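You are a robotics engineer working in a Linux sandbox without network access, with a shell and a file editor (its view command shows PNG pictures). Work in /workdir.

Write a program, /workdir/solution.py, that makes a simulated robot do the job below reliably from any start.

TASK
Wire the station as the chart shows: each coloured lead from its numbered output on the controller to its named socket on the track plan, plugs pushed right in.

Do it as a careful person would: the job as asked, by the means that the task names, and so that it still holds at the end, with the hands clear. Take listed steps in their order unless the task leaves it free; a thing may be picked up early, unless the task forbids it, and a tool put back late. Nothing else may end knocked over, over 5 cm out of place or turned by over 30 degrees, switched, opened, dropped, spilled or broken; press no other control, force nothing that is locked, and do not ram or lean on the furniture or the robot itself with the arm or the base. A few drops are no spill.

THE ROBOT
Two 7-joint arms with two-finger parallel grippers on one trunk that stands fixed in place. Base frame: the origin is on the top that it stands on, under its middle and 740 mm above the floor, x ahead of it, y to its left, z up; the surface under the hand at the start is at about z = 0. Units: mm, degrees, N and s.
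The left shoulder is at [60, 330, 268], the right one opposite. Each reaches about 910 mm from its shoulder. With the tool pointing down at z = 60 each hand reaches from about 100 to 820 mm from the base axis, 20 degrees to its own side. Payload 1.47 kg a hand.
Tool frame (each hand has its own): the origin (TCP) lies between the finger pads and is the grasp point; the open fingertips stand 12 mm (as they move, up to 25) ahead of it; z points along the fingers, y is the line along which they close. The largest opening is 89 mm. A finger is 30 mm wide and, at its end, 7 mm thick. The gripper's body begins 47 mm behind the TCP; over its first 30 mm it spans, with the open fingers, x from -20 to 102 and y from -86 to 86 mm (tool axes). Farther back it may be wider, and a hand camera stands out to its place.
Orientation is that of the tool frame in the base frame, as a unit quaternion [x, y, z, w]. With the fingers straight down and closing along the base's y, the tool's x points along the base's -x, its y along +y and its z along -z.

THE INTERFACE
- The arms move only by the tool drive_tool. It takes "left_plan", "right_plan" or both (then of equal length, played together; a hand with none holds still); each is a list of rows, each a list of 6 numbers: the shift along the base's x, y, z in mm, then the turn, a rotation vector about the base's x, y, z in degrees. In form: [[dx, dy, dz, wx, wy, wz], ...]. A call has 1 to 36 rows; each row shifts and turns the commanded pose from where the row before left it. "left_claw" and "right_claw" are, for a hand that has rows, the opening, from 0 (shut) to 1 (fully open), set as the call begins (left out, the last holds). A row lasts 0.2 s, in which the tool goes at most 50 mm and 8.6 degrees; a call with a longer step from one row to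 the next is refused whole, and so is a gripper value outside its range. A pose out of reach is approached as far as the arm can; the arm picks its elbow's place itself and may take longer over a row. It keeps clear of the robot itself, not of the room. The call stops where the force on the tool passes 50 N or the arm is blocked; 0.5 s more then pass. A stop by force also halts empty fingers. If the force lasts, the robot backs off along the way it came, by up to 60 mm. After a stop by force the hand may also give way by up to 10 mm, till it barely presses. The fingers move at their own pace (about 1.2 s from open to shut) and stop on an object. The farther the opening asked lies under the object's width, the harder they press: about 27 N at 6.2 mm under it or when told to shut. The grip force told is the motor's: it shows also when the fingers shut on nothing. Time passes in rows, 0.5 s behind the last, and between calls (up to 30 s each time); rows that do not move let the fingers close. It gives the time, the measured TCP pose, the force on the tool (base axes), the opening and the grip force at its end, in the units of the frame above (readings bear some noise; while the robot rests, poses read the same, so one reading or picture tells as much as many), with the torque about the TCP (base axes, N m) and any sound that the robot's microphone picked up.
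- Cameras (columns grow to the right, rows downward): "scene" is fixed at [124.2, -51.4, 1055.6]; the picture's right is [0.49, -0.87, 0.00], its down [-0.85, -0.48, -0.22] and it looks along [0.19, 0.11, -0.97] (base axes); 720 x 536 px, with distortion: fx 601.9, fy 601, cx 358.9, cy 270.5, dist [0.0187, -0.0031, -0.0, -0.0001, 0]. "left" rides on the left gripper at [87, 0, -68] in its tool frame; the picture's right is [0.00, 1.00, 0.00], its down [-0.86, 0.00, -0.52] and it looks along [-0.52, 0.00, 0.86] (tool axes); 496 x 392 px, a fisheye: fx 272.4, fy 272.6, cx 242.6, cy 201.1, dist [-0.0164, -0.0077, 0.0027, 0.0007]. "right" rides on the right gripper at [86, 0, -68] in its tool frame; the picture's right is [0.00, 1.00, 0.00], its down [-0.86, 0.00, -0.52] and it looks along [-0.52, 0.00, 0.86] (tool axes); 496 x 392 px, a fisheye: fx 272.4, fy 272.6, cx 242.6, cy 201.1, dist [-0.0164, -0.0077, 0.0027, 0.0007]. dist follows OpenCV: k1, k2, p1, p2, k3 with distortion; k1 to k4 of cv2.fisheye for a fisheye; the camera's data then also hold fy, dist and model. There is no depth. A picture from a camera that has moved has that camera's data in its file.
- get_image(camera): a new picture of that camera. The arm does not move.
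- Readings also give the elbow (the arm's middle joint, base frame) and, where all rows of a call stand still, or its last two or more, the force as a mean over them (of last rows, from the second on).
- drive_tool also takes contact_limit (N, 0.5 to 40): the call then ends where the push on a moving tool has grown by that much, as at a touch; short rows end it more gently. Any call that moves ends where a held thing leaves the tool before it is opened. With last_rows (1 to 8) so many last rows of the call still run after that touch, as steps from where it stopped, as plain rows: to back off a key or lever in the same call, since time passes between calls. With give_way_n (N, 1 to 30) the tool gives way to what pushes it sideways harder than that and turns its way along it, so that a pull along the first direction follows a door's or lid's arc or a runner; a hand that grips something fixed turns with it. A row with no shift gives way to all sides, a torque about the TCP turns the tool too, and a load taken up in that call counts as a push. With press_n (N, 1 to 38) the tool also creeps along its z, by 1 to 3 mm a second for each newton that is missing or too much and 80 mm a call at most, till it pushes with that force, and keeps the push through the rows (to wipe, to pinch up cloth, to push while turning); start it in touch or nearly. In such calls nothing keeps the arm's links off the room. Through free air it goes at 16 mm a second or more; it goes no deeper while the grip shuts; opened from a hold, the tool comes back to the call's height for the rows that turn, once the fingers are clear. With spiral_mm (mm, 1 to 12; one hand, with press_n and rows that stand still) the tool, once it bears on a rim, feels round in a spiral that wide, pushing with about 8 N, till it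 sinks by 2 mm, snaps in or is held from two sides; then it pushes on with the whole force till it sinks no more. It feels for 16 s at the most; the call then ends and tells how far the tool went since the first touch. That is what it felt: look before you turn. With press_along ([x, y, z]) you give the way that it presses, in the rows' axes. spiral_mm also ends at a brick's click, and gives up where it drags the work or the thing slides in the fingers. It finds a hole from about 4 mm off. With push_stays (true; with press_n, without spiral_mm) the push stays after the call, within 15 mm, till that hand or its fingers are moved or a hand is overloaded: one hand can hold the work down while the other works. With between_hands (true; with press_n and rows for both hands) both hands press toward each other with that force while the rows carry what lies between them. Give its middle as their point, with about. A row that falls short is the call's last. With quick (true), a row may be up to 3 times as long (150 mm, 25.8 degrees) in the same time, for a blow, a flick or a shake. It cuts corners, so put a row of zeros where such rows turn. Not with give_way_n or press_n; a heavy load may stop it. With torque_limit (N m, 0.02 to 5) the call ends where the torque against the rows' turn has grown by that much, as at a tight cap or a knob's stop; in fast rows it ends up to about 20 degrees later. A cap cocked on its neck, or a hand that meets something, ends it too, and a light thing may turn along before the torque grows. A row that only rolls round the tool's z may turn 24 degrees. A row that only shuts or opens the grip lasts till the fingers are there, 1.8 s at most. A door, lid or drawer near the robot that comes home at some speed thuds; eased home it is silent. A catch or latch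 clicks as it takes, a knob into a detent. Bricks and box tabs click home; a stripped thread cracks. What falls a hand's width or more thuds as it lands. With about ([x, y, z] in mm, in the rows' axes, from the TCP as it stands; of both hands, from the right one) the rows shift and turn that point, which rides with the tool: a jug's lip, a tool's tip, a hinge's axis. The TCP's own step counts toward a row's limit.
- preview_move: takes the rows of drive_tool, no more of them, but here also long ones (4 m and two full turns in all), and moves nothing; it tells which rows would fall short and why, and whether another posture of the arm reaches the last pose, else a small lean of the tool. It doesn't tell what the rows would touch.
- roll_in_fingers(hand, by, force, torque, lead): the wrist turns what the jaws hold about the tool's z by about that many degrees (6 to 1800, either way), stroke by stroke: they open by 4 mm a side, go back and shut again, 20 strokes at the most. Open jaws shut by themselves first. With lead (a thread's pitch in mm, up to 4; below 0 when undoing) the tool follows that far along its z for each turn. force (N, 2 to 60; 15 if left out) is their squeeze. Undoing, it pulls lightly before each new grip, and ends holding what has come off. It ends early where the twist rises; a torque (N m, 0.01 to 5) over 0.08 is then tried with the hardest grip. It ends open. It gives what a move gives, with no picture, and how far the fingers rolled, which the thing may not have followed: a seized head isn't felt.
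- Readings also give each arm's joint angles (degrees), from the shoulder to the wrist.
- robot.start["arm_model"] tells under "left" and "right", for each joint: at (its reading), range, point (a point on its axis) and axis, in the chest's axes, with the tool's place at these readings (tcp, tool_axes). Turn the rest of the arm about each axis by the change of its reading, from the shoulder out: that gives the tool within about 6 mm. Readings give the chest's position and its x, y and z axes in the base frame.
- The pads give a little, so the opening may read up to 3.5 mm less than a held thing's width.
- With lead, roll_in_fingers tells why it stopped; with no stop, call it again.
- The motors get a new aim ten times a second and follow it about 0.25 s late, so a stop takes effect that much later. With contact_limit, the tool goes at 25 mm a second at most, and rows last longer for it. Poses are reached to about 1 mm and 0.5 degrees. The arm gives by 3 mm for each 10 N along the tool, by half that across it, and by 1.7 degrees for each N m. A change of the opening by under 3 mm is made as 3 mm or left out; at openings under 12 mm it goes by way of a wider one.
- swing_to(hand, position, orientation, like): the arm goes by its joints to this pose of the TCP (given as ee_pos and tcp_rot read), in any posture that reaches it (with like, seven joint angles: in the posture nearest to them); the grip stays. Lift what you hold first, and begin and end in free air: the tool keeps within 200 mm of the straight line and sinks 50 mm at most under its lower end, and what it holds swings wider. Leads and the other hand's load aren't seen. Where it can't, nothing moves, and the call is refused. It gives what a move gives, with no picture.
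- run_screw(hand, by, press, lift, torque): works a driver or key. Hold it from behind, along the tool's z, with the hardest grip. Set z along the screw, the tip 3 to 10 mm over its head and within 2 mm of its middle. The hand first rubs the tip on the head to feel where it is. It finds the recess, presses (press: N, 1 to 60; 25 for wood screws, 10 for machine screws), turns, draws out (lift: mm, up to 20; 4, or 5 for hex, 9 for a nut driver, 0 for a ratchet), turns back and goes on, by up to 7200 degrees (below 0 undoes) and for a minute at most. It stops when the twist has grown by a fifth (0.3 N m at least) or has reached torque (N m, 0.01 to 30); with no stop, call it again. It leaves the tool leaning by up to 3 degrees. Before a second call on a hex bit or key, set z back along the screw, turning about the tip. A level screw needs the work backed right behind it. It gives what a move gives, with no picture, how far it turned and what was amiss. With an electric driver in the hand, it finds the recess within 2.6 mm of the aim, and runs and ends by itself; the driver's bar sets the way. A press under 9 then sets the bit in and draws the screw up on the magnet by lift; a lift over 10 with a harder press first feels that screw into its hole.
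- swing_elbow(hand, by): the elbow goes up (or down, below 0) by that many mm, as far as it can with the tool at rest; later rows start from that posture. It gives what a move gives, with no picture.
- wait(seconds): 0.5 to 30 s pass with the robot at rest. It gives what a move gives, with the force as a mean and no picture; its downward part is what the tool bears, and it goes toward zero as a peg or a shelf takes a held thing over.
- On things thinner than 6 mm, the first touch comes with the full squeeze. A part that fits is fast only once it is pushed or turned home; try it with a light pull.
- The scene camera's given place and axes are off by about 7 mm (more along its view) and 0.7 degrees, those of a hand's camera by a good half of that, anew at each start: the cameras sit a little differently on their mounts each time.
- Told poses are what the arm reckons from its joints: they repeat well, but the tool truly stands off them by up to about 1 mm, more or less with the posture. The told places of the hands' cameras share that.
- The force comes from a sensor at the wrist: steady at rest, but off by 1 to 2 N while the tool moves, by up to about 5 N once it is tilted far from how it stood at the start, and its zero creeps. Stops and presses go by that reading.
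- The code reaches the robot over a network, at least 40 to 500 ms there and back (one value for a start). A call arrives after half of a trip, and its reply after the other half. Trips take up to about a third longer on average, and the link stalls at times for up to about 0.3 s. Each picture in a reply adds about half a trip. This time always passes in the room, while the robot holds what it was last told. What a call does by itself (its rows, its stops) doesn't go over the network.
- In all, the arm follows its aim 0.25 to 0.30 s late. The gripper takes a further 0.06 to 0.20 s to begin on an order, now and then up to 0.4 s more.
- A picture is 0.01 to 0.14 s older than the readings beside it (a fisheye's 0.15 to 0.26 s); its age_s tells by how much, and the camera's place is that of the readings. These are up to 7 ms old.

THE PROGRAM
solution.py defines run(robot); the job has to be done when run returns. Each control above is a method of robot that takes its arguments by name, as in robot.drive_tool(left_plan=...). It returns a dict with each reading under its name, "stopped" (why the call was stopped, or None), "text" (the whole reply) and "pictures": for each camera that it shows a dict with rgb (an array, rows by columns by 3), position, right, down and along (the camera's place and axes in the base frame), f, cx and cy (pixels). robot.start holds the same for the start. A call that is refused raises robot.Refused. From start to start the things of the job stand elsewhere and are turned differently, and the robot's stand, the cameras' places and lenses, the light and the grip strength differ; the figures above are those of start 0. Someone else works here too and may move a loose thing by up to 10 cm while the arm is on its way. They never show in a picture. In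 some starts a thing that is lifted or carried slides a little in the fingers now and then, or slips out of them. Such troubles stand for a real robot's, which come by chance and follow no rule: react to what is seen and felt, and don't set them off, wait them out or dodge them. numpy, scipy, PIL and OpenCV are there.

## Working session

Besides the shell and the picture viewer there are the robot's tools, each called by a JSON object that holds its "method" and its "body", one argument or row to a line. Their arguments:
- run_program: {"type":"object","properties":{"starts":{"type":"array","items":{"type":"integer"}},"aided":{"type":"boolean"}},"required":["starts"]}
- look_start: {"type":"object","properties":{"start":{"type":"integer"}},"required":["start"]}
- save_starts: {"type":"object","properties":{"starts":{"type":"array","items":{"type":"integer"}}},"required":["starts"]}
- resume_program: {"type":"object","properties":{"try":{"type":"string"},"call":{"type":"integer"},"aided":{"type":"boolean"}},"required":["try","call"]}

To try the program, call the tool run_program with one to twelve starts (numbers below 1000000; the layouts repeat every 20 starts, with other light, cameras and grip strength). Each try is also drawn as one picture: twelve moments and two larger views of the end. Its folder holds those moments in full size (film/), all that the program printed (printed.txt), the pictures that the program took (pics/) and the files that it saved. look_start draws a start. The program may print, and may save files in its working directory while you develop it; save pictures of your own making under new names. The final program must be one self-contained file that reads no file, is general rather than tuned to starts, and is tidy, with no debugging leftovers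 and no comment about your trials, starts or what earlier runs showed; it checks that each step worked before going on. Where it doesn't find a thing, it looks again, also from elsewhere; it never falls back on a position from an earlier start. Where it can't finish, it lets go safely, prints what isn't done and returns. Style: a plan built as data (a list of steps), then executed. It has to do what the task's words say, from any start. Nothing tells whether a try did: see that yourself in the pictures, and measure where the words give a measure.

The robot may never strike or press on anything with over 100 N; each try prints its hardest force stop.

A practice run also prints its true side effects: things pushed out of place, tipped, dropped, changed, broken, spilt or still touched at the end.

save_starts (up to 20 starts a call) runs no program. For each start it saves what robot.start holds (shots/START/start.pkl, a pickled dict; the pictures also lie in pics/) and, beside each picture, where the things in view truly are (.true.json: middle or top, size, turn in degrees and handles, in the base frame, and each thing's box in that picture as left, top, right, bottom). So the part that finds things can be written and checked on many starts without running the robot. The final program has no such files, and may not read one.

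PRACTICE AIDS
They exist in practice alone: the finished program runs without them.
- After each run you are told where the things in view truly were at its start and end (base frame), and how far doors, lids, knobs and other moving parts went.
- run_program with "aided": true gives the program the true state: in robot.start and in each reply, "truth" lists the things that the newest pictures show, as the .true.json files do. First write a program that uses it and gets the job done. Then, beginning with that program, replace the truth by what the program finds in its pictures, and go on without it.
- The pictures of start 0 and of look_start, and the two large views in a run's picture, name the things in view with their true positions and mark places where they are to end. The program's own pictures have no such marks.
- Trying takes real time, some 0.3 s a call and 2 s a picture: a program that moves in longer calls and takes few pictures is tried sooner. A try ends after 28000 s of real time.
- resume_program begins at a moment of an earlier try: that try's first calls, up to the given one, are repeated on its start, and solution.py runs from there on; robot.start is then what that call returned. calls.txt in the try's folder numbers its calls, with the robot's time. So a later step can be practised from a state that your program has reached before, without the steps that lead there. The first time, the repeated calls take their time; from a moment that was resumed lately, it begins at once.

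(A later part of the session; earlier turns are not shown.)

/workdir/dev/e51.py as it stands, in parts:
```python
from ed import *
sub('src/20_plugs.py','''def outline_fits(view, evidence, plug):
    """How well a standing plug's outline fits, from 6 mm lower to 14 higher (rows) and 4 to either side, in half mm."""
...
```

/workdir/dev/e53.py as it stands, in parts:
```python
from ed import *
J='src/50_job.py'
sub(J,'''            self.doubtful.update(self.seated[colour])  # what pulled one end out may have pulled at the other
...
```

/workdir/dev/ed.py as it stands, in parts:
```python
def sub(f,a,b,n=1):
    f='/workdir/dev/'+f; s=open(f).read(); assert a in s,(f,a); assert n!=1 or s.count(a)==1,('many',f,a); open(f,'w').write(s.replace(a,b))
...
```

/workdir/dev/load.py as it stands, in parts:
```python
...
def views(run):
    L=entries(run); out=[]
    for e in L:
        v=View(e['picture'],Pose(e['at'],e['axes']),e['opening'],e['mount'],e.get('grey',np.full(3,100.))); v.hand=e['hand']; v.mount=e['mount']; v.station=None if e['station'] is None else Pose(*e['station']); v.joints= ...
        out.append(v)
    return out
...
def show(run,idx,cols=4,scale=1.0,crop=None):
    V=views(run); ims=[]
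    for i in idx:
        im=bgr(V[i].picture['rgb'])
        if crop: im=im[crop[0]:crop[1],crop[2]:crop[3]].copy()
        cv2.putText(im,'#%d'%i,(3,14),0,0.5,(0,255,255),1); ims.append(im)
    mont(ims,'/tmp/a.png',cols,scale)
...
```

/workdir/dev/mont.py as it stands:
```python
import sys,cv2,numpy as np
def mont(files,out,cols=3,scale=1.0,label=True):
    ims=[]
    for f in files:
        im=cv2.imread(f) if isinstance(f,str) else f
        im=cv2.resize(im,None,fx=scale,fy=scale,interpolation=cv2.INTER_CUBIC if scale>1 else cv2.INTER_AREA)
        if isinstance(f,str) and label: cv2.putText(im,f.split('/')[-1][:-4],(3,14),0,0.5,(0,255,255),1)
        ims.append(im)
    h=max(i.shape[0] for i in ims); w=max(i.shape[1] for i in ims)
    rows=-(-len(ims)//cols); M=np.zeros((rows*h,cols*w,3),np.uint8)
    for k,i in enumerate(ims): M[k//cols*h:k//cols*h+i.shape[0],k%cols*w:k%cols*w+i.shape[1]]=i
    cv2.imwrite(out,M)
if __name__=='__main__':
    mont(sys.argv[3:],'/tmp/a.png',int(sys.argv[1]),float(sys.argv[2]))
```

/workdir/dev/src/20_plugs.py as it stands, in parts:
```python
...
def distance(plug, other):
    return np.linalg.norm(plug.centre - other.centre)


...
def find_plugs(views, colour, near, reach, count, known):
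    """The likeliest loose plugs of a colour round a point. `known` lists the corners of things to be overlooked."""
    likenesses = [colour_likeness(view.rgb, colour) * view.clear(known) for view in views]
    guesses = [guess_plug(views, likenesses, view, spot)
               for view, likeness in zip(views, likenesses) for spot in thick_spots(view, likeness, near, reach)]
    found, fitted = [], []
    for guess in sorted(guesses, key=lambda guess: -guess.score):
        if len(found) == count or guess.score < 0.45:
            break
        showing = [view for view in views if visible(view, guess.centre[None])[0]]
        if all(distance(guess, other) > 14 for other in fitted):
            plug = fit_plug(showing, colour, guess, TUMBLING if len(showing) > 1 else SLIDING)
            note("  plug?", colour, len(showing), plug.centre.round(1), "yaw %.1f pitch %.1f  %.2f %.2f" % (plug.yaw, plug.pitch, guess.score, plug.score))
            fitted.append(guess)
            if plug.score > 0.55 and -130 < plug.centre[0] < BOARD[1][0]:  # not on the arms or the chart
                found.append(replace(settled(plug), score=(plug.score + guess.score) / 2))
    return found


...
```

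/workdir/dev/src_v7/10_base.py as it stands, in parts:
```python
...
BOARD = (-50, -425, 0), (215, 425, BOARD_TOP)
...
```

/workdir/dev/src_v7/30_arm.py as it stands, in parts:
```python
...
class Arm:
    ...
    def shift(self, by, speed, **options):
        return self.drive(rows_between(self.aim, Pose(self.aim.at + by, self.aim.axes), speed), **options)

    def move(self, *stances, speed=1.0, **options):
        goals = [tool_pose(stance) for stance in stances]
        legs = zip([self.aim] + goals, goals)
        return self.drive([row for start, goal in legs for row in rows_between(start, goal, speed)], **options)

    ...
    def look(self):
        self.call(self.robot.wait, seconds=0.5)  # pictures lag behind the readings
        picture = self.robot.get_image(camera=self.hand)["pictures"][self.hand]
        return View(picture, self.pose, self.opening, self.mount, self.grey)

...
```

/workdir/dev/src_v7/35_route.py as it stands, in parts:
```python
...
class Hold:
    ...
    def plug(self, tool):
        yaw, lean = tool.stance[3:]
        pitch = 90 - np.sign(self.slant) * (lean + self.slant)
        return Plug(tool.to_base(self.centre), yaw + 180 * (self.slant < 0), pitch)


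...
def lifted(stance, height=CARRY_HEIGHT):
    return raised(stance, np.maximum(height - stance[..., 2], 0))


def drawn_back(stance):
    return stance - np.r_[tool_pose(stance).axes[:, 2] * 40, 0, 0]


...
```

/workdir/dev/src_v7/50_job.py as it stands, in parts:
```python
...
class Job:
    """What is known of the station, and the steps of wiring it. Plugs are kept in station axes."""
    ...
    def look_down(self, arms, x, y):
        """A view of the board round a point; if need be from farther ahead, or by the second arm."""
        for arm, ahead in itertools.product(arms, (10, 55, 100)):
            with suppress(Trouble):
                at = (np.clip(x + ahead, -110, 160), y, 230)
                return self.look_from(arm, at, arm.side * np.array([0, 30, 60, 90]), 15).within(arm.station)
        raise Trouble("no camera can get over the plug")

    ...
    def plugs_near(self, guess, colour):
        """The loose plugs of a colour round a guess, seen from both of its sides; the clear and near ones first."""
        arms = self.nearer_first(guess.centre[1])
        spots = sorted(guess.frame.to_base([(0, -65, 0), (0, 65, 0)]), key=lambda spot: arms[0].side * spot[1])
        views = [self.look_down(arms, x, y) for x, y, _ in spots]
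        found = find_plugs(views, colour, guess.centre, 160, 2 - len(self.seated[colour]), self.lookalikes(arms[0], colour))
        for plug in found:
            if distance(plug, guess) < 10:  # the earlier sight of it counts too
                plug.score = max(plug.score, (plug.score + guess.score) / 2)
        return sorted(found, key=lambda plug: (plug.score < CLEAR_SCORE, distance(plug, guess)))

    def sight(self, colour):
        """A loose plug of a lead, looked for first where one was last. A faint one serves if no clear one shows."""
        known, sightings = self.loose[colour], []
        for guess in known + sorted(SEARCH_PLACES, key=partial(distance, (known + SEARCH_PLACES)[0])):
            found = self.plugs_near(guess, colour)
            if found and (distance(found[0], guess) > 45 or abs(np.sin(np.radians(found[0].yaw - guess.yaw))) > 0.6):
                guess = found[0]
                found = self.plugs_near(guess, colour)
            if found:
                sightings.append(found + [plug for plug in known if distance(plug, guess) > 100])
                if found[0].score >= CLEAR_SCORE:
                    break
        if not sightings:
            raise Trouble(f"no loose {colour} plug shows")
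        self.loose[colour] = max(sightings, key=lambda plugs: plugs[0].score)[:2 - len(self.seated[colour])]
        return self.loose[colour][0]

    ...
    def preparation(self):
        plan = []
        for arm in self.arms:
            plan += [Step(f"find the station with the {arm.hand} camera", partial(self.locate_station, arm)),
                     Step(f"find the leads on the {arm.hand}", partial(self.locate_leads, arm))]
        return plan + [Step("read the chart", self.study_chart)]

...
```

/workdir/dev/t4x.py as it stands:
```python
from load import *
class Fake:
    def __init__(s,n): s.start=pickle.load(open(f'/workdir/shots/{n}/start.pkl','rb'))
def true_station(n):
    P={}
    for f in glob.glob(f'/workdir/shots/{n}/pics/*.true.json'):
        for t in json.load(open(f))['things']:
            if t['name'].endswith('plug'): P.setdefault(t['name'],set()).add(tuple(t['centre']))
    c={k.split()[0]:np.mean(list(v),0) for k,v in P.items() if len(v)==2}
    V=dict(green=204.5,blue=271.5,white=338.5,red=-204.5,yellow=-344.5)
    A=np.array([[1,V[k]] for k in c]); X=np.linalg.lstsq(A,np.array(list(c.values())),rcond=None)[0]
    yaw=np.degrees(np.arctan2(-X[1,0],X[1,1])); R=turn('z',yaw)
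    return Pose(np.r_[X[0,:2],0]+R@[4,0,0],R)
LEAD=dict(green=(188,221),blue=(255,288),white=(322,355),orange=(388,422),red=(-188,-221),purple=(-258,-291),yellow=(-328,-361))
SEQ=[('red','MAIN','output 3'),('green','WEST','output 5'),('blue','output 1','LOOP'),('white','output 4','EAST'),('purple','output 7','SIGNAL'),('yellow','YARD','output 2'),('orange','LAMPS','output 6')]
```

```bash
cd /workdir; ls runs | tail -30; cat dev/load.py; cat dev/sm.py; grep -n "NOT SHUT" runs/035*/trace.txt | cut -c1-160
```

```text
028_start87
029_start7
030_start87
031_start87
032_start101
032_start104
032_start105
032_start107
032_start108
032_start109
032_start112
032_start114
032_start115
032_start116
032_start123
032_start137
033_start123
034_start123
035_start140
035_start142
035_start143
035_start146
035_start147
035_start150
035_start151
035_start153
035_start154
035_start158
035_start159
035_start163
import glob,pickle,time,json,re,sys
for _f in sorted(glob.glob('/workdir/dev/src/*.py')): exec(compile(open(_f).read(),_f,'exec'))
from mont import mont
def note(*a): print(*a)
np.set_printoptions(precision=2,suppress=True,linewidth=170)
def entries(run):
    f=open(glob.glob(f'/workdir/runs/{run}/log.pkl')[0],'rb'); L=[]
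    while True:
        try: e=pickle.load(f)
        except Exception: return L
        L+=e if isinstance(e,list) else [e]
def views(run):
    L=entries(run); out=[]
    for e in L:
        v=View(e['picture'],Pose(e['at'],e['axes']),e['opening'],e['mount'],e.get('grey',np.full(3,100.))); v.hand=e['hand']; v.mount=e['mount']; v.station=None if e['station'] is None else Pose(*e['station']); v.joints=e.get('joints')
        out.append(v)
    return out
def bgr(a): return np.clip(a,0,255).astype(np.uint8)[:,:,::-1].copy()
def show(run,idx,cols=4,scale=1.0,crop=None):
    V=views(run); ims=[]
    for i in idx:
        im=bgr(V[i].picture['rgb'])
        if crop: im=im[crop[0]:crop[1],crop[2]:crop[3]].copy()
        cv2.putText(im,'#%d'%i,(3,14),0,0.5,(0,255,255),1); ims.append(im)
    mont(ims,'/tmp/a.png',cols,scale)
def overlay(v,S,k=2):
    im=cv2.resize(bgr(v.picture['rgb']*1.3),None,fx=k,fy=k,interpolation=cv2.INTER_CUBIC)
    def poly(P,c): cv2.polylines(im,[((v.project(S.to_base(P))+0.5)*k*8-4).astype(np.int32)],True,c,1,cv2.LINE_AA,3)
    a=np.linspace(0,6.28,16)
    for p in SOCKETS.values(): poly(np.array(p)+3.3*np.c_[np.cos(a),np.sin(a),0*a],(0,255,255))
    for lo,hi in (CONTROLLER,TRACK_PLAN,BOARD):
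        c=np.array([[lo[0],lo[1],hi[2]],[hi[0],lo[1],hi[2]],[hi[0],hi[1],hi[2]],[lo[0],hi[1],hi[2]]])
        poly(np.vstack([np.linspace(c[i],c[(i+1)%4],30) for i in range(4)]),(255,0,255))
    return im
# one line per run: troubles per step
import sys,glob,re
for f in sorted(glob.glob(f'/workdir/runs/{sys.argv[1]}/trace.txt')):
    s=''; 
    for l in open(f):
        l=l.rstrip()
        if l.startswith('=='): w=l.split(); s+=' '+('P' if w[1]=='press' else w[1][:2])+w[-1][:3]
        elif l.startswith('TROUBLE') and '(holding)' not in l:
            k=[c for t,c in (('no longer','M'),('met something','F'),('did not close','C'),('lost or held','L'),('not go in','N'),('no way to carry','W'),('no hand can','H'),('no loose','S'),('stopped on','B'),('no free way','P'),('viewpoint','V'),('refuses','R')) if t in l]
            s+='!'+(k[0] if k else '['+l[8:50]+']')
        elif l.startswith('INJECT'): s+='<'+l.split()[1]+'>'
        elif l.startswith('  hop') and '(0, 0)' not in l: s+='+'
    print(f.split('/')[-2][9:],s)
runs/035_start147/trace.txt:491:  let go at 196 opening 23 NOT SHUT
runs/035_start147/trace.txt:716:  let go at 202 opening 23 NOT SHUT
```

```bash
cd /workdir; d=$(ls -d runs/035*start147); grep -n "==\|seated?\|TROUBLE\|UNSEATED\|let go" $d/trace.txt | cut -c1-220 | head -90
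```

```text
58:== red MAIN
99:  let go at 249 opening 0 
100:== red output 3
147:  let go at 250 opening 0 
148:== green WEST
190:  let go at 249 opening 0 
191:== green output 5
230:  let go at 249 opening 0 
231:== blue output 1
270:  let go at 249 opening 0 
271:== blue LOOP
315:  let go at 250 opening 0 
316:== purple output 7
360:  let go at 250 opening 0 
361:== purple SIGNAL
409:  let go at 250 opening 0 
410:== white output 4
448:  let go at 249 opening 0 
449:== white EAST
491:  let go at 196 opening 23 NOT SHUT
492:== yellow YARD
533:  let go at 249 opening 0 
534:== yellow output 2
578:  let go at 250 opening 0 
579:== orange LAMPS
620:  let go at 250 opening 0 
621:== orange output 6
664:  let go at 250 opening 0 
694:  seated? {'MAIN': -2.0, 'output 3': -0.5, 'LAMPS': 0.0, 'output 6': 0.5, 'YARD': -0.5, 'output 2': -0.5, 'WEST': -1.0, 'output 5': 1.0, 'output 1': -1.0, 'LOOP': 1.0, 'output 7': -1.0, 'SIGNAL': 1.0, 'output 4': 0.5
695:== press white EAST
716:  let go at 202 opening 23 NOT SHUT
747:  seated? {'MAIN': -2.0, 'output 3': 0.0, 'LAMPS': 0.0, 'output 6': 0.0, 'YARD': 0.5, 'output 2': -0.5, 'WEST': 1.0, 'output 5': inf, 'output 1': -2.0, 'LOOP': 1.0, 'output 7': -1.5, 'SIGNAL': 1.5, 'output 4': 0.5, '
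748:== press green output 5
763:  let go at 248 opening 0 
764:UNSEATED there is no plug between the fingers
765:== green output 5
855:TROUBLE no hand can take the plug where it lies
856:== green output 5
870:TROUBLE no camera can get over the plug
871:== green output 5
887:TROUBLE no camera can get over the plug
888:== green output 5
904:TROUBLE no camera can get over the plug
905:== green output 5
918:TROUBLE no camera can get over the plug
919:== green output 5
932:TROUBLE no camera can get over the plug
960:  seated? {'MAIN': -2.0, 'output 3': 0.0, 'LAMPS': -0.5, 'output 6': 1.5, 'YARD': 0.0, 'output 2': -0.5, 'WEST': -2.0, 'output 1': -1.5, 'LOOP': 1.0, 'output 7': -1.5, 'SIGNAL': 1.5, 'output 4': 1.0, 'EAST': 0.5}
961:== green output 5
974:TROUBLE no camera can get over the plug
975:== green output 5
988:TROUBLE no camera can get over the plug
989:== green output 5
1005:TROUBLE no camera can get over the plug
1006:== green output 5
1022:TROUBLE no camera can get over the plug
1023:== green output 5
1036:TROUBLE no camera can get over the plug
1037:== green output 5
1050:TROUBLE no camera can get over the plug
1078:  seated? {'MAIN': -2.0, 'output 3': 0.5, 'LAMPS': 0.0, 'output 6': 1.5, 'YARD': 0.5, 'output 2': 0.0, 'WEST': 0.5, 'output 1': -1.5, 'LOOP': 1.5, 'output 7': -1.5, 'SIGNAL': 1.5, 'output 4': 1.0, 'EAST': 0.5}
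1079:== green output 5
1092:TROUBLE no camera can get over the plug
1093:== green output 5
1106:TROUBLE no camera can get over the plug
1107:== green output 5
1123:TROUBLE no camera can get over the plug
1124:== green output 5
1140:TROUBLE no camera can get over the plug
1141:== green output 5
1154:TROUBLE no camera can get over the plug
1155:== green output 5
1168:TROUBLE no camera can get over the plug
1196:  seated? {'MAIN': -2.0, 'output 3': 0.5, 'LAMPS': 0.0, 'output 6': 2.0, 'YARD': 0.5, 'output 2': 0.0, 'WEST': 1.5, 'output 1': -1.5, 'LOOP': 1.5, 'output 7': -1.0, 'SIGNAL': 2.0, 'output 4': 1.0, 'EAST': 1.0}
```

```bash
cd /workdir; d=$(ls -d runs/035*start147); sed -n '449,496p;694,722p' $d/trace.txt | cut -c1-260; ls $d $d/film
```

```text
== white EAST
   .356 t803 l swing at 270.7 204.8 191.6 J [89, -58, -37, 158, -43, 85, -109] off 2.6 
   .357 t804 l swing at 254.7 345.7 141.8 J [56, -64, -55, 159, -40, 89, -143] off 1.5 
   .359 l look #53
   .360 t808 l swing at 245.0 508.8 142.3 J [34, -64, -66, 148, -48, 92, -146] off 0.8 
   .362 l look #54
  plug? white 2 [  3.9 254.8  19.6] yaw 282.7 pitch -16.0  0.98 0.79
   .363 t812 l swing at 221.6 264.9 142.1 J [74, -73, -54, 163, -38, 91, -120] off 2.3 
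   .365 l look #55
   .366 t816 l swing at 320.4 356.4 142.0 J [69, -73, -68, 148, -49, 92, -110] off 0.5 
   .368 l look #56
  plug? white 2 [  3.3 256.8  17.9] yaw 284.3 pitch -0.5  1.00 0.83
l 1.28 s35 k20 | r 1.39 s35 k20 | l 1.41 s30 k20 | r 1.41 s42 k10
   .369 t821 l swing at 159.3 226.8 191.2 J [94, -70, -78, 150, -14, 100, -117] off 1.4 
   .370 t823 l swing at 199.1 294.7 155.4 J [122, -58, -79, 145, -34, 118, -148] off 1.4 
   .371 t825 l n=3  at 199.4 294.5 95.5 err 0.0 -0.3 0.5/0.2 F -0.7 -0.9 -0.6 op 45.2 J [127, -58, -91, 147, -42, 110, -148] 
   .373 l look #57
  close look [-0.2 -0.7  0. ] -0.2 0.80
   .374 t828 l n=1  at 199.3 293.7 85.1 err 0.1 -0.3 0.1/0.3 F -1.1 -0.9 -0.8 op 28.4 J [128, -58, -93, 148, -44, 109, -148] 
   .375 t830 l n=4 {'contact_limit': 5} at 199.6 293.8 54.3 err 0.4 -0.2 0.3/0.1 F -0.9 -0.8 -0.6 op 28.4 J [132, -59, -100, 147, -48, 106, -147] 
   .376 t833 l n=10 {'contact_limit': 3.5} at 199.5 293.2 38.9 err 0.3 -0.8 1.9/0.2 F -0.5 -0.7 -0.1 op 28.4 J [134, -60, -103, 147, -51, 104, -146] stopped in row 10 (left hand): the force on the tool changed by as much as was asked; the 
  down to [ 0.3 -0.8 -1.1] touched -0.1
   .377 t835 l n=1  at 199.3 293.2 39.1 err -0.2 0.0 0.2/0.1 F -1.1 -0.8 0.4 op 12.0 J [134, -60, -103, 147, -50, 104, -146] 
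  carry yaw -60 cost 0.54 best -60
   .378 t854 l n=34 {'contact_limit': 15} at 285.5 -11.5 154.7 err -1.8 0.9 -0.3/0.4 F -1.1 -0.2 -1.1 op 12.0 J [126, -71, -75, 157, -98, 54, -124] 
   .380 l look #58
  socket [-0.8 -0.4  0. ]
   .381 t859 l n=10 {'contact_limit': 8} at 286.2 -11.7 86.8 err -0.7 0.5 -0.4/0.4 F -0.8 -0.6 -0.7 op 12.0 J [130, -71, -90, 157, -115, 51, -117] 
   .382 t860 l n=2  at 287.4 -12.3 86.9 err -0.2 0.3 -0.8/0.4 F -0.8 -0.5 -0.8 op 12.0 J [130, -71, -90, 157, -115, 51, -117] 
  hop (0, 0)
   .383 t862 l n=28 {'contact_limit': 3.5} at 287.5 -12.2 85.0 err -0.1 0.4 34.8/0.5 F -0.7 0.3 -1.0 op 12.0 J [130, -70, -91, 157, -115, 51, -117] stopped in row 4 (left hand): the force on the tool changed by as much as was asked; the c
    push 3.5 short 12.8 [0.3 0.5] 
   .384 t864 l n=26 {'contact_limit': 9} at 287.0 -11.8 83.0 err -0.5 0.4 32.8/0.5 F -0.3 -0.3 1.0 op 12.0 J [131, -70, -91, 157, -116, 51, -116] stopped in row 6 (left hand): the force on the tool changed by as much as was asked; the c
    push 9 short 10.8 [-0.3  0.3] 
   .385 t867 l n=24 {'contact_limit': 16} at 287.5 -12.5 75.4 err 0.5 -0.7 25.2/0.3 F -0.2 -1.7 -0.1 op 12.0 J [132, -70, -93, 157, -118, 50, -116] stopped in row 12 (left hand): the force on the tool changed by as much as was asked; the 
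    push 16 short 3.2 [0.6 0.3] SNAP
   .386 t870 l n=19 {'contact_limit': 25} at 287.7 -12.6 75.0 err 0.2 -0.1 24.8/0.5 F 0.0 0.1 0.2 op 12.0 J [132, -70, -93, 157, -119, 50, -115] stopped in row 10 (left hand): the force on the tool changed by as much as was asked; the 
    push 25 short 2.8 [0.8 0.5] SNAP
   .387 t872 l n=1  at 286.7 -12.7 75.1 err -1.0 -0.1 0.1/0.9 F -1.1 -0.4 -0.5 op 22.8 J [132, -69, -93, 157, -118, 49, -116] 
   .388 t874 l n=5 {'contact_limit': 6} at 275.1 8.1 107.4 err -0.7 0.6 -0.1/0.9 F -0.9 -0.6 -0.7 op 22.8 J [123, -69, -84, 162, -109, 49, -120] 
   .389 t877 l n=6 {'contact_limit': 6} at 274.4 8.4 154.2 err -1.4 0.9 -0.8/0.9 F -1.3 -0.5 -1.3 op 22.8 J [119, -70, -73, 162, -96, 52, -126] 
   .390 t880 l n=11 {'contact_limit': 6} at 274.2 8.2 195.8 err -1.6 0.7 -54.2/1.5 F -1.8 -0.1 -2.1 op 23.2 J [118, -70, -63, 160, -84, 55, -131] stopped in row 7 (left hand): the force on the tool changed by as much as was asked; the c
  let go at 196 opening 23 NOT SHUT
== yellow YARD
   .391 t882 l swing at 445.0 281.1 220.9 J [82, -53, -59, 140, -55, 73, -132] off 2.4 
   .392 t884 l swing at 371.7 485.5 301.0 J [49, -39, -54, 120, -29, 94, -131] off 1.2 
   .393 t886 r swing at 254.3 -208.3 141.2 J [75, -45, -48, 158, -24, 71, -129] off 1.5 
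   .395 r look #59
  seated? {'MAIN': -2.0, 'output 3': -0.5, 'LAMPS': 0.0, 'output 6': 0.5, 'YARD': -0.5, 'output 2': -0.5, 'WEST': -1.0, 'output 5': 1.0, 'output 1': -1.0, 'LOOP': 1.0, 'output 7': -1.0, 'SIGNAL': 1.0, 'output 4': 0.5, 'EAST': 0.5}
== press white EAST
r 0.47 s20 k0 | r 0.78 s25 k0 | l 0.94 s20 k0 | r 1.04 s30 k0
   .564 t1271 r swing at 288.7 -15.0 154.6 J [27, -2, 36, 131, -18, 63, -48] off 0.9 
   .565 t1272 r n=1  at 281.4 -2.5 155.3 err -0.0 0.5 0.3/0.3 F 0.0 -0.3 -0.3 op 22.8 J [28, 0, 37, 129, -18, 64, -46] 
   .566 t1277 r n=10 {'contact_limit': 6} at 288.1 -14.6 73.1 err -0.1 0.3 0.7/0.3 F -0.1 0.3 0.9 op 22.8 J [28, 10, 35, 135, -29, 53, -37] 
   .567 t1279 r n=6 {'contact_limit': 6} at 305.8 -45.1 73.8 err -0.4 1.0 0.4/0.3 F -2.2 2.7 -0.4 op 22.8 J [24, 6, 33, 139, -28, 50, -42] 
  comb -1
   .568 t1282 r n=19 {'contact_limit': 3} at 306.8 -45.2 66.9 err 0.6 0.9 18.5/0.3 F -1.5 1.6 0.6 op 22.8 J [25, 7, 33, 139, -29, 49, -40] stopped in row 8 (right hand): the force on the tool changed by as much as was asked; the 
    push 3 short -3.5 [35.5  1. ] SNAP
   .569 t1283 r n=1  at 306.7 -45.6 67.3 err -0.1 -0.4 -0.3/0.1 F -1.7 1.7 0.5 op 22.8 J [24, 7, 33, 139, -29, 49, -41] 
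   .570 t1285 r n=8 {'contact_limit': 6} at 289.1 -14.8 66.6 err 0.2 -0.8 -1.0/0.1 F 0.2 -0.6 0.2 op 22.8 J [28, 11, 34, 135, -30, 52, -36] 
   .571 t1286 r n=2 {'contact_limit': 6} at 289.2 -14.8 73.3 err 0.3 -0.8 -0.3/0.1 F 0.1 -0.1 -0.4 op 22.8 J [28, 10, 35, 135, -28, 53, -37] 
   .572 t1288 r n=1 {'contact_limit': 6} at 288.5 -15.9 72.3 err 0.3 -1.0 -0.1/0.4 F 0.2 -0.3 -0.2 op 22.8 J [27, 9, 35, 135, -28, 52, -37] 
   .573 t1289 r n=2  at 287.9 -14.9 72.4 err -0.1 -1.0 -0.2/0.4 F 0.3 -0.3 0.0 op 22.8 J [27, 9, 35, 135, -28, 52, -37] 
   .574 t1291 r n=1  at 288.1 -14.9 72.4 err 0.1 -1.0 -0.2/0.3 F 0.2 -0.1 0.2 op 12.0 J [27, 9, 35, 135, -28, 52, -37] 
   .575 t1294 r n=18 {'contact_limit': 25} at 287.8 -14.3 71.2 err -0.2 -0.4 22.8/0.7 F -0.3 -0.7 0.8 op 12.0 J [28, 10, 35, 134, -29, 53, -36] stopped in row 10 (right hand): the force on the tool changed by as much as was asked; the
    push 25 short 0.8 [-0.7 -0.1] 
   .576 t1295 r n=1  at 288.2 -14.5 71.1 err 0.4 -0.2 -0.1/0.6 F 0.6 -0.1 0.1 op 22.8 J [28, 10, 35, 135, -29, 52, -36] 
   .577 t1298 r n=5 {'contact_limit': 6} at 280.8 -2.6 108.6 err -0.1 -0.5 -0.1/0.9 F 0.3 -0.3 0.0 op 23.2 J [28, 6, 36, 132, -23, 57, -40] 
   .578 t1300 r n=6 {'contact_limit': 6} at 280.4 -2.7 155.0 err -0.5 -0.6 0.0/0.9 F 0.0 0.0 -0.5 op 23.2 J [28, -1, 37, 130, -18, 64, -46] 
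   .579 t1304 r n=11 {'contact_limit': 6} at 279.0 -2.5 202.5 err -1.9 -0.4 -47.5/1.3 F -2.6 0.6 -2.9 op 22.8 J [28, -5, 36, 126, -14, 71, -51] stopped in row 7 (right hand): the force on the tool changed by as much as was asked; the 
  let go at 202 opening 23 NOT SHUT
   .580 t1306 r swing at 322.4 -94.7 231.8 J [40, -18, 8, 134, -10, 71, -83] off 0.5 
   .581 t1307 r swing at 322.9 -166.0 232.1 J [52, -30, -19, 142, -6, 71, -115] off 0.9 
   .582 t1310 r swing at 372.0 -484.9 300.4 J [49, -39, -54, 120, -29, 94, -131] off 1.3 
   .583 t1312 l swing at 469.2 663.0 348.3 J [38, -36, -58, 126, -71, 55, -120] off 2.0 
   .584 t1314 l swing at 498.5 643.6 366.3 J [23, -30, -60, 132, -111, 11, -110] off 1.0 
   .585 t1316 l swing at 334.5 215.2 174.7 J [55, -2, -62, 137, -144, -54, -120] off 1.9 
runs/035_start147:
calls.txt
film
film.png
log.pkl
pics
printed.txt
solution.py
trace.txt

runs/035_start147/film:
00_0s.png
01_53s.png
02_115s.png
03_190s.png
04_315s.png
05_496s.png
06_772s.png
07_956s.png
08_1189s.png
09_1466s.png
10_1900s.png
11_2224s.png
```

```bash
cd /workdir/dev; d=/workdir/runs/035_start147; sed -n '665,693p;722,746p' $d/trace.txt | grep look; python3 - <<'E'
from load import *
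V=views('035_start147'); print(len(V))
show('035_start147',[58,71,72,73,74,75,76,77,78],3,1.0)
E
```

```text
   .531 l look #79
   .536 l look #80
   .539 l look #81
   .543 l look #82
   .552 r look #83
   .555 r look #84
   .559 r look #85
   .563 r look #86
   .587 l look #87
   .591 l look #88
   .594 l look #89
   .597 l look #90
   .605 r look #91
   .608 r look #92
   .612 r look #93
   .616 r look #94
198
```

View /tmp/a.png

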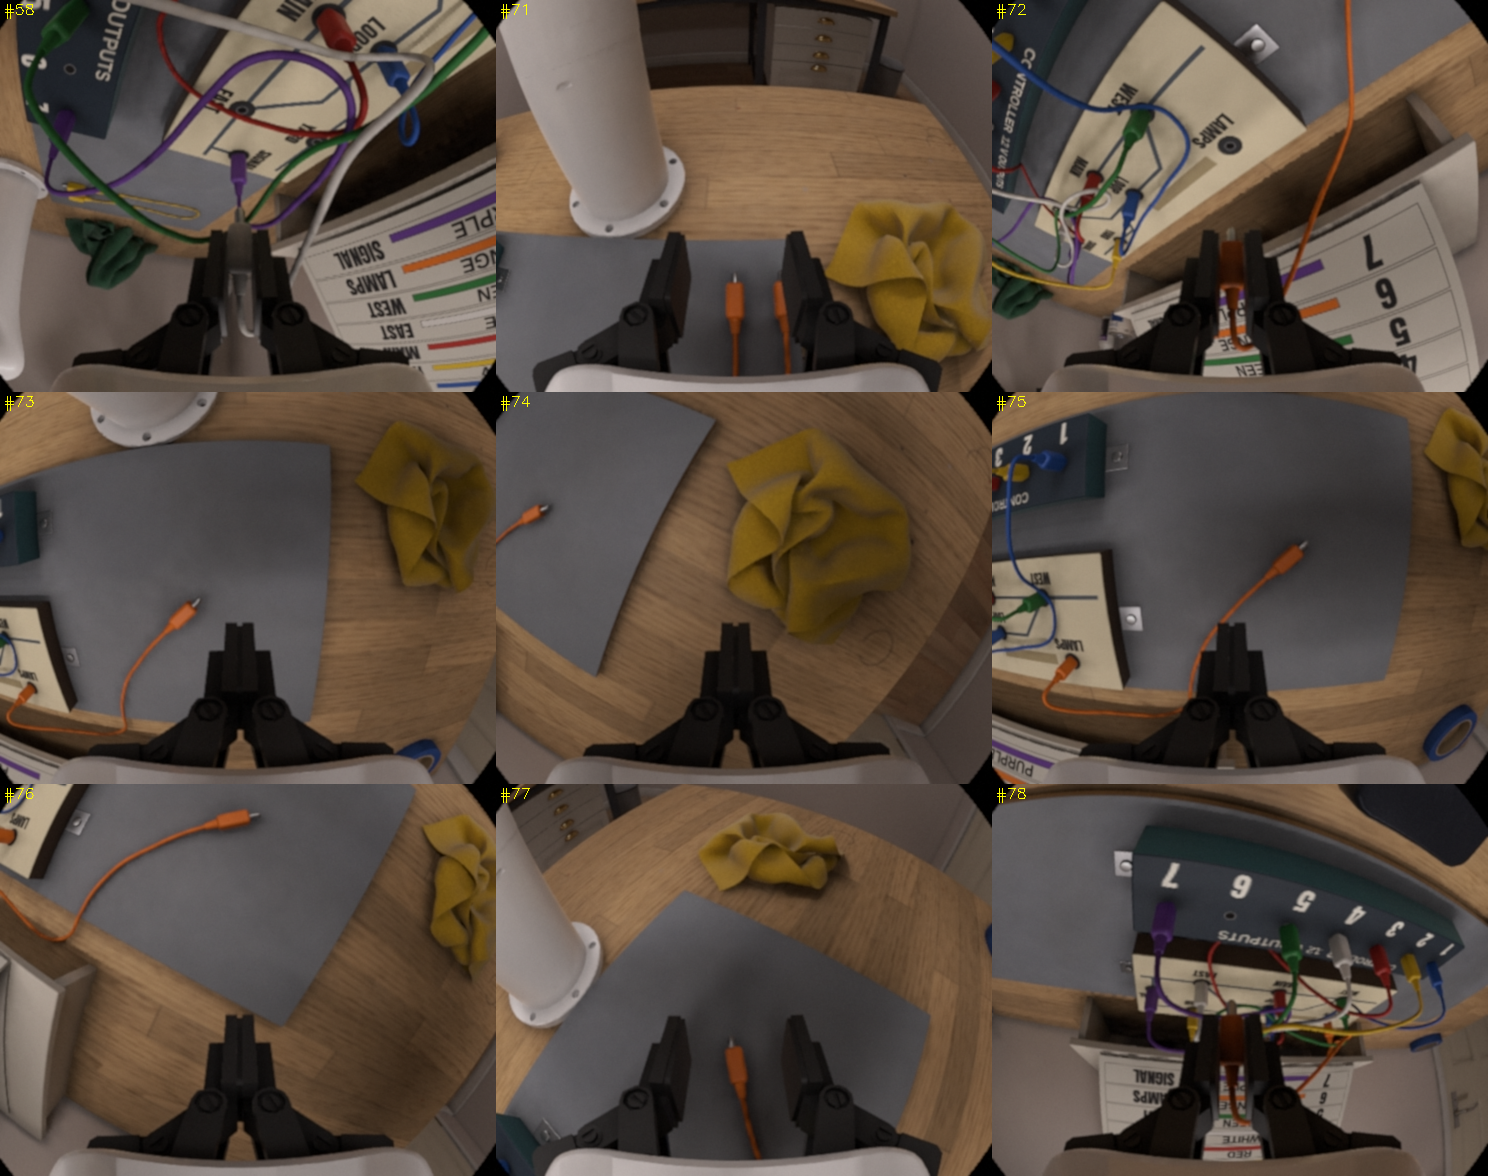

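```bash
cd /workdir/dev; python3 - <<'E'
from load import *
show('035_start147',[83,84,85,91,92,93],3,1.25)
E
```

```text
(no output)
```

View /tmp/a.png

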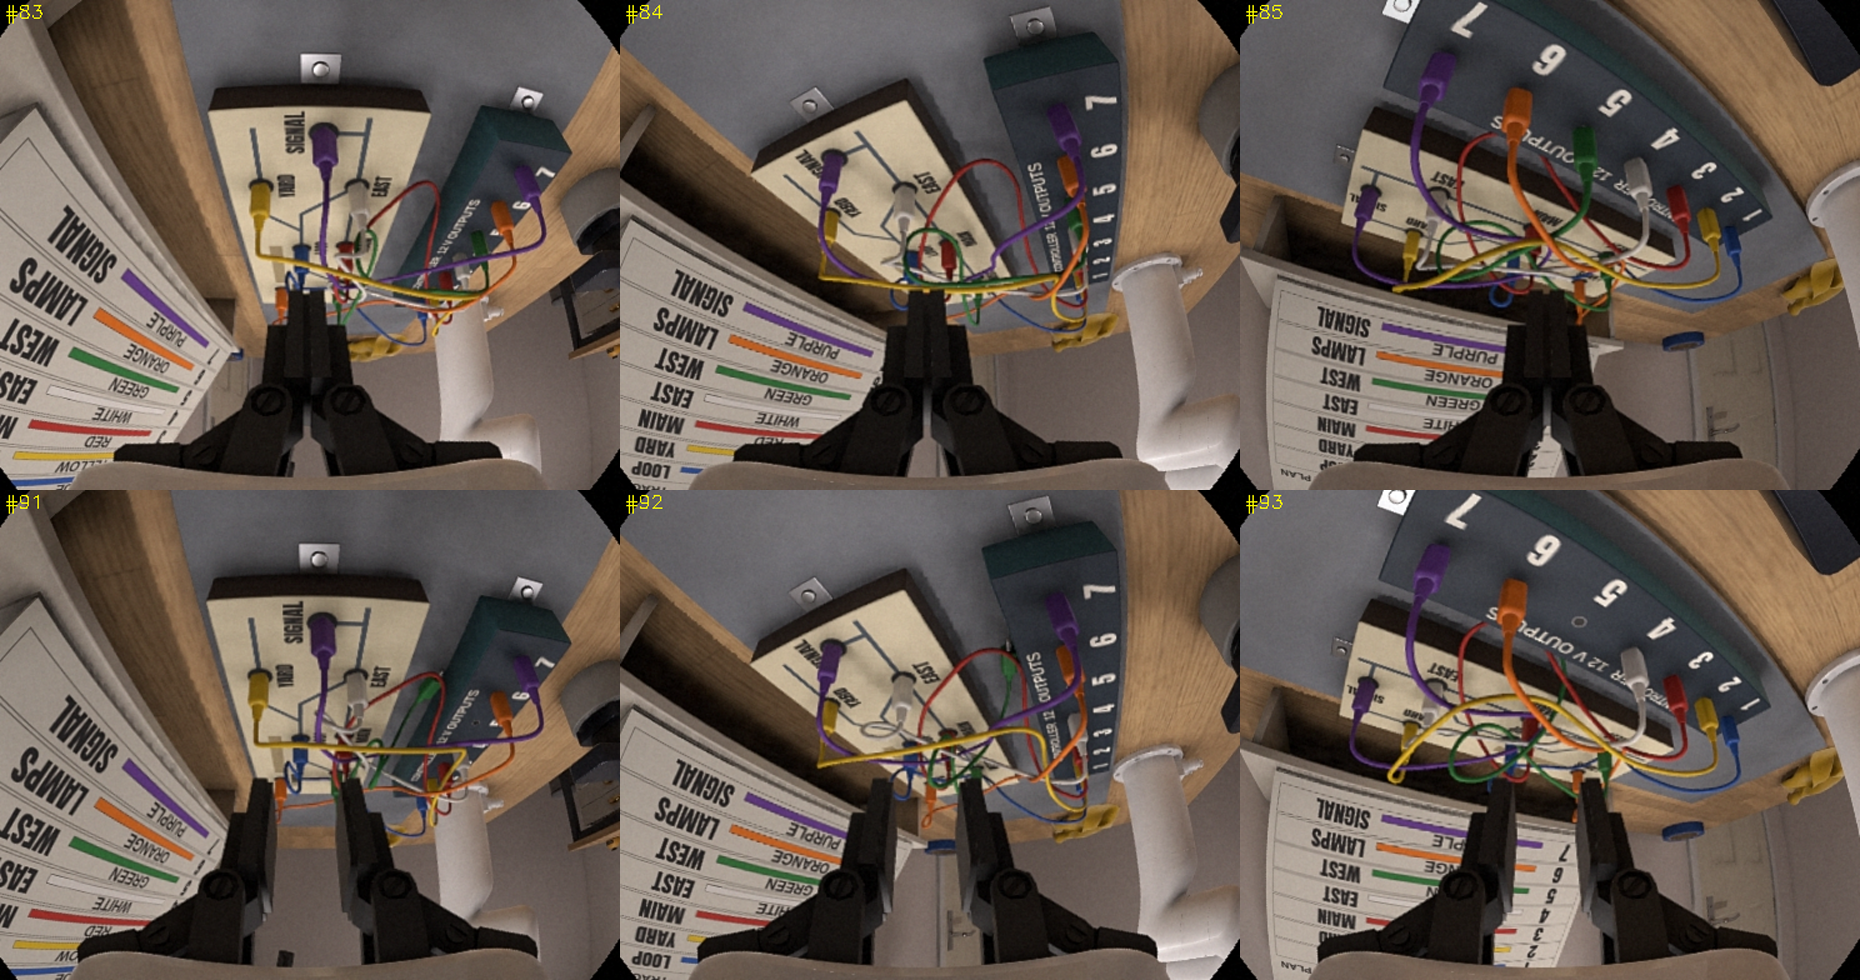

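```bash
cd /workdir; d=runs/035_start147; sed -n '765,858p' $d/trace.txt | grep -v swing | cut -c1-160; sed -n '384,394p' $d/calls.txt | cut -c1-200; cat dev/mkres.py; cat dev/h_res.py | head -60
```

```text
== green output 5
   .633 r look #95
   .636 r look #96
  plug? green 1 [ 42.6 -51.6  18. ] yaw 78.3 pitch 0.0  0.82 0.79
   .639 r look #97
   .643 r look #98
  plug? green 2 [ 43.1 -48.9  20.1] yaw 77.3 pitch -2.7  0.64 0.50
   .649 l look #99
   .652 l look #100
  plug? green 2 [ 43.3 -52.5  17.5] yaw 79.0 pitch 10.3  0.94 0.81
   .657 r look #101
   .661 r look #102
  plug? green 2 [ 43.6 -49.9  20.7] yaw 77.4 pitch -2.8  0.63 0.50
  plug? green 1 [101.4 -18.3  44. ] yaw 281.2 pitch 75.0  0.46 0.44
   .665 r look #103
   .668 r look #104
  plug? green 2 [ 44.3 -37.3   7.3] yaw 279.7 pitch 69.1  0.88 0.61
   .672 r look #105
   .675 r look #106
  plug? green 2 [ 43.3 -50.8  20.4] yaw 76.4 pitch -0.7  0.77 0.55
  plug? green 1 [111.4 -81.2  44. ] yaw 110.3 pitch 75.0  0.46 0.46
   .679 r look #107
   .683 r look #108
   .686 r look #109
   .689 r look #110
   .695 l look #111
   .699 l look #112
   .702 l look #113
   .705 l look #114
   .708 l look #115
   .711 l look #116
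   .715 r look #117
   .718 r look #118
  plug? green 2 [ -21.4 -536.6   22.6] yaw 16.2 pitch -25.5  0.62 0.61
   .721 r look #119
   .724 r look #120
  plug? green 2 [  24.9 -667.3   22.9] yaw 134.6 pitch 18.9  0.71 0.46
  plug? green 2 [  21.  -664.9   18. ] yaw 312.8 pitch -10.8  0.63 0.49
  plug? green 1 [  63.7 -629.2    6. ] yaw 267.1 pitch 0.0  0.58 0.70
   .728 l look #121
   .731 l look #122



TROUBLE no hand can take the plug where it lies
== green output 5
384 830.2 s drive_tool
385 833.4 s drive_tool
386 835.0 s drive_tool
387 835.4 s preview_move
388 853.5 s drive_tool
389 854.9 s wait
390 855.2 s get_image
391 859.0 s drive_tool
392 860.3 s drive_tool
393 861.9 s drive_tool
394 864.0 s drive_tool
# python3 mkres.py RUN n_connected -> h_res.py
from load import *
run,n=sys.argv[1],int(sys.argv[2])
E=entries(run); cal={}
for e in E: cal[e['hand']]=(e['mount'].round(4).tolist(),e['grey'].round(2).tolist(),e['station'][0].round(3).tolist(),float(Pose(*e['station']).yaw))
seated=[]; loose={}; cur=None
for l in open(f'/workdir/runs/{run}/trace.txt'):
    if l.startswith('== ') and len(seated)<n: cur=tuple(l[3:].strip().split(' ',1))
    if l.startswith('  carry yaw') and len(seated)<n: seated.append((*cur,float(l.split()[2])-cal['left'][3]))
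    m=re.match(r'  plug\? (\w+) 1 \[(.*)\] yaw .* (\S+) (\S+)$',l)
    if m and cur is None and float(m[3])>0.9: loose.setdefault(m[1],[]).append([float(x) for x in m[2].split()])
for c,s,y in seated: loose.pop(c,None)
open('h_res.py','w').write(f'''
def _prep(self):
    for arm in self.arms:
        m, g, at, yaw = {cal}[arm.hand]
        arm.mount, arm.grey, arm.station = np.array(m), np.array(g), Pose(np.array(at), turn("z", yaw))
    self.doubt = (0,)
    for c, s, y in {seated}: self.seated[c][s] = seated_plug(s, y)
    for c, ps in {loose}.items(): self.loose[c] = sorted([Plug(np.array(p), 0.0, 0.0, 0.9) for p in ps], key=lambda p: abs(p.centre[1]))
    self.wiring = {{"blue": ("output 1", "LOOP"), "yellow": ("output 2", "YARD"), "red": ("output 3", "MAIN"),"white": ("output 4", "EAST"), "green": ("output 5", "WEST"), "orange": ("output 6", "LAMPS"),"purple": ("output 7", "SIGNAL")}}
    return []
Job.preparation = _prep
''')

def _prep(self):
    for arm in self.arms:
        m, g, at, yaw = {'left': ([1.096, -4.2988, 2.029, 0.0046, -0.0632, -0.2101], [104.73, 105.21, 109.24], [208.435, 65.767, 0.357], -1.123667296068082), 'right': ([3.4056, -2.9062, 1.7534, -0.0346, 0.3817, -0.2948], [90.46, 89.0, 88.63], [208.662, 65.31, 0.047], -1.0467106302281357)}[arm.hand]
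        arm.mount, arm.grey, arm.station = np.array(m), np.array(g), Pose(np.array(at), turn("z", yaw))
    self.doubt = (0,)
    for c, s, y in [('red', 'MAIN', 5.123667296068082), ('red', 'output 3', 60.123667296068085), ('green', 'WEST', -14.876332703931919), ('green', 'output 5', 45.123667296068085), ('blue', 'output 1', 60.123667296068085), ('blue', 'LOOP', -59.876332703931915), ('purple', 'output 7', 15.123667296068081), ('purple', 'SIGNAL', 45.123667296068085), ('white', 'output 4', 0.12366729606808202), ('white', 'EAST', -74.87633270393192), ('yellow', 'YARD', -74.87633270393192), ('yellow', 'output 2', 15.123667296068081), ('orange', 'LAMPS', -44.876332703931915), ('orange', 'output 6', 30.12366729606808)]: self.seated[c][s] = seated_plug(s, y)
    for c, ps in {}.items(): self.loose[c] = sorted([Plug(np.array(p), 0.0, 0.0, 0.9) for p in ps], key=lambda p: abs(p.centre[1]))
    self.wiring = {"blue": ("output 1", "LOOP"), "yellow": ("output 2", "YARD"), "red": ("output 3", "MAIN"),"white": ("output 4", "EAST"), "green": ("output 5", "WEST"), "orange": ("output 6", "LAMPS"),"purple": ("output 7", "SIGNAL")}
    return []
Job.preparation = _prep
```

```bash
cd /workdir; d=runs/035_start147; sed -n '394,404p' $d/calls.txt; grep -n " 129[4-9]\.\| 130[0-6]\." $d/calls.txt; cat dev/ed.py; cat dev/dry.py | head -70
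```

```text
394 864.0 s drive_tool
395 867.3 s drive_tool
396 870.2 s drive_tool
397 871.7 s drive_tool
398 874.2 s drive_tool
399 877.0 s drive_tool
400 880.0 s drive_tool
401 881.8 s swing_to
402 883.5 s swing_to
403 885.5 s swing_to
404 886.9 s wait
590:590 1295.2 s drive_tool
591:591 1297.7 s drive_tool
592:592 1300.4 s drive_tool
593:593 1303.7 s drive_tool
594:594 1305.5 s swing_to
def sub(f,a,b,n=1):
    f='/workdir/dev/'+f; s=open(f).read(); assert a in s,(f,a); assert n!=1 or s.count(a)==1,('many',f,a); open(f,'w').write(s.replace(a,b))
def between(f,a,b,new):
    f='/workdir/dev/'+f; s=open(f).read(); i=s.index(a); j=s.index(b,i) if b else len(s); open(f,'w').write(s[:i]+new+s[j:])
# kinematic dry run: python3 dry.py starts...
from load import *
from t4x import true_station
import load
G=sys.modules['load'].__dict__
OUT=[]
def _note(*a):
    s=' '.join(str(x) for x in a)
    if s.startswith(('==','TROUBLE','  carry','l ','r ')) or s=='': OUT.append(s)
G['note']=_note; G['peek']=lambda a: None
class Fake:
    Refused=RuntimeError
    def __init__(s,n): s.start=pickle.load(open(f'/workdir/shots/{n}/start.pkl','rb'))
def sw(self,j): self.joints=j; self.pose=self.aim=self.chain.forward(j)[0]; self.stopped=None
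def dr(self,rows,opening=None,**o):
    if opening is not None: self.opening=max(opening,12)
    if o.get('contact_limit') in (3.5,9,16,25) and len(rows)>0 and self.opening==12:
        if o['contact_limit']==16: self.snapped=True
        return 'stop'
    for r in rows:
        self.aim=self.aim.stepped(r); self.joints,ok=self.chain.solve(self.joints,self.aim,4)
        if not ok: OUT.append('TROUBLE unreachable row')
    self.pose=self.aim
class FV:
    def within(s,f): return s
    def remounted(s,m): return s
Arm.swing=sw; Arm.drive=dr; Arm.look=lambda s: (OUT.append('LOOK'+s.hand[0]) if abs(s.pose.stance[4]+30)<1 and s.pose.at[2]>160 else 0, FV())[1]
V0={'green':188,'blue':255,'white':322,'orange':386,'red':-188,'purple':-258,'yellow':-328}
CH={"blue": ("output 1", "LOOP"), "yellow": ("output 2", "YARD"), "red": ("output 3", "MAIN"),"white": ("output 4", "EAST"), "green": ("output 5", "WEST"), "orange": ("output 6", "LAMPS"),"purple": ("output 7", "SIGNAL")}
def go(n):
    S=true_station(n); OUT.clear()
    G['find_station']=lambda v:S; G['calibrate']=lambda v,s:(np.zeros(6),S); G['board_grey']=lambda v,s:np.ones(3); G['read_chart']=lambda v,s:CH
    G['spot_socket']=lambda *a:None; G['standing_heights']=lambda v,p:{k:0 for k in p}; Arm.can_pass=lambda *a:True; G['fit_plug']=lambda v,c,e,f:replace(e,score=1)
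    def fp(views,colour,near,reach,count,known):
        v=V0[colour]; P=[Plug(np.array([-5,v+np.sign(v)*k,18.]),0,0,0.9) for k in (0,33)][2-count:]
        return [p for p in P if np.linalg.norm((p.centre-near)[:2])<reach]
    G['find_plugs']=fp
    t=time.time(); run(Fake(n))
    s=''
    for l in OUT:
        if l.startswith('=='): s+=' '+l.split()[-1][:2]+':'
        elif l.startswith('TROUBLE'): s+='['+l[8:]+']'
        elif l.startswith('  carry'): s+='/%-4d'%(15*round(wrapped(float(l.split()[2])-S.yaw)/15))
        elif l.startswith('LOOK'): pass
        elif l: s+=''.join(l.split()[:2])[:4].replace('0.','.')
        else: s+='none'
    print(n,'%.0fs'%(time.time()-t),s)
for n in sys.argv[1:]:
    if '=' in n: G[n.split('=')[0]]=float(n.split('=')[1])
    else: go(int(n))
```

```bash
cd /workdir/dev; python3 - <<'E'
from ed import *
sub('src/20_plugs.py','''            if plug.score > 0.55 and -130 < plug.centre[0] < BOARD[1][0]:  # not on the arms or the chart
''','''            x, y, _ = plug.centre
            if plug.score > 0.55 and -130 < x < BOARD[1][0] and abs(y) < BOARD[1][1] + 35:  # not the arms, chart or clutter
''')
sub('src/50_job.py','''            found = self.plugs_near(guess, colour)
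            if found and (distance(found[0], guess) > 45 or abs(np.sin(np.radians(found[0].yaw - guess.yaw))) > 0.6):
                guess = found[0]
                found = self.plugs_near(guess, colour)
''','''            found = self.plugs_near(guess, colour)
            if found and (distance(found[0], guess) > 45 or abs(np.sin(np.radians(found[0].yaw - guess.yaw))) > 0.6):
                guess = found[0]
                found = self.plugs_near(guess, colour) or [replace(guess, score=guess.score * 0.7)]
''')
sub('src/50_job.py','''        views = [self.look_down(arms, x, y) for x, y, _ in spots]
''','''        try:
            views = [self.look_down(arms, x, y) for x, y, _ in spots]
        except Trouble:
            return []
''')
E
python3 mkres.py 035_start147 10; cat >> h_res.py <<'E'
def run(robot):
    job = Job(robot); job.preparation()
    arm = job.arms[0]
    back = drawn_back(arm.aim.stance)
    for goal in (back, lifted(back)):
        arm.shift(goal[:3] - arm.aim.at, 0.2, contact_limit=6); arm.look()
    arm.move(lifted(arm.aim.stance, 250), speed=0.2, contact_limit=6); arm.look()
E
./build.sh h_res.py
```

```text
1569 ../solution.py
```

{"method": "resume_program", "body": {
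  "try": "035_start147",
  "call": 397
}}

```text
start 147: the program ran to its end; ended at 887 s after 9 calls; force stops 0; side effects: none; picture: runs/036_start147/film.png
truly, at the start (base frame, mm): red lead middle [288.0, -150.0, 14.0]; red plug middle [178.0, -134.0, 18.0], turned 90.0 degrees; red plug middle [178.0, -166.0, 18.0], turned 90.0 degrees; blue lead middle [288.0, 327.0, 14.0]; blue plug middle [178.0, 343.0, 18.0], turned 90.0 degrees; blue plug middle [178.0, 311.0, 18.0], turned 90.0 degrees; yellow lead middle [289.0, -290.0, 14.0]; yellow plug middle [178.0, -274.0, 18.0], turned 90.0 degrees; yellow plug middle [178.0, -306.0, 18.0], turned 90.0 degrees; green lead middle [288.0, 260.0, 14.0]; green plug middle [178.0, 276.0, 18.0], turned 90.0 degrees; green plug middle [178.0, 243.0, 18.0], turned 90.0 degrees; white lead middle [288.0, 394.0, 14.0]; white plug middle [178.0, 410.0, 18.0], turned 90.0 degrees; white plug middle [178.0, 377.0, 18.0], turned 90.0 degrees; purple lead middle [289.0, -220.0, 14.0]
truly, at the end (base frame, mm): red lead middle [249.0, 28.0, 67.0]; red plug middle [297.0, 55.0, 51.0], turned 94.0 degrees; red plug middle [184.0, 97.0, 61.0], turned 165.0 degrees; blue lead middle [294.0, 126.0, 71.0]; blue plug middle [337.0, 60.0, 51.0], turned 30.0 degrees; blue plug middle [184.0, 181.0, 61.0], turned 135.0 degrees; yellow lead middle [289.0, -290.0, 14.0]; yellow plug middle [178.0, -274.0, 18.0], turned 90.0 degrees; yellow plug middle [178.0, -306.0, 18.0], turned 90.0 degrees; green lead middle [270.0, 32.0, 95.0]; green plug middle [185.0, 13.0, 62.0], turned 45.0 degrees; green plug middle [297.0, 139.0, 51.0], turned 74.0 degrees; white lead middle [275.0, 41.0, 86.0]; white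 plug middle [297.0, -30.0, 51.0], turned 31.0 degrees; white plug middle [184.0, 55.0, 61.0], turned 75.0 degrees; purple lead middle [272.0, -18.0, 95.0]
cpu 1 t 887 calls 9
```

```bash
cd /workdir/dev; cut -c1-230 ../runs/036_start147/trace.txt; python3 - <<'E'
from load import *
show('036_start147',[0,1,2],3,1.25)
E
```

```text
   .1 t874 l n=5 {'contact_limit': 6} at 274.6 8.4 107.5 err -0.6 1.3 -0.5/0.0 F -0.9 -0.8 -0.8 op 22.8 J [123, -69, -84, 162, -109, 49, -120] 
   .3 l look #0
   .4 t879 l n=6 {'contact_limit': 6} at 274.9 8.3 154.6 err -0.3 1.2 -0.4/0.0 F -1.1 0.0 -1.3 op 22.8 J [119, -70, -73, 162, -96, 52, -126] 
   .6 l look #1
   .7 t885 l n=11 {'contact_limit': 6} at 274.4 7.8 249.1 err -0.8 0.7 -0.9/0.3 F -0.9 -0.2 -1.0 op 22.8 J [119, -72, -54, 155, -75, 61, -133] 
   .9 l look #2
```

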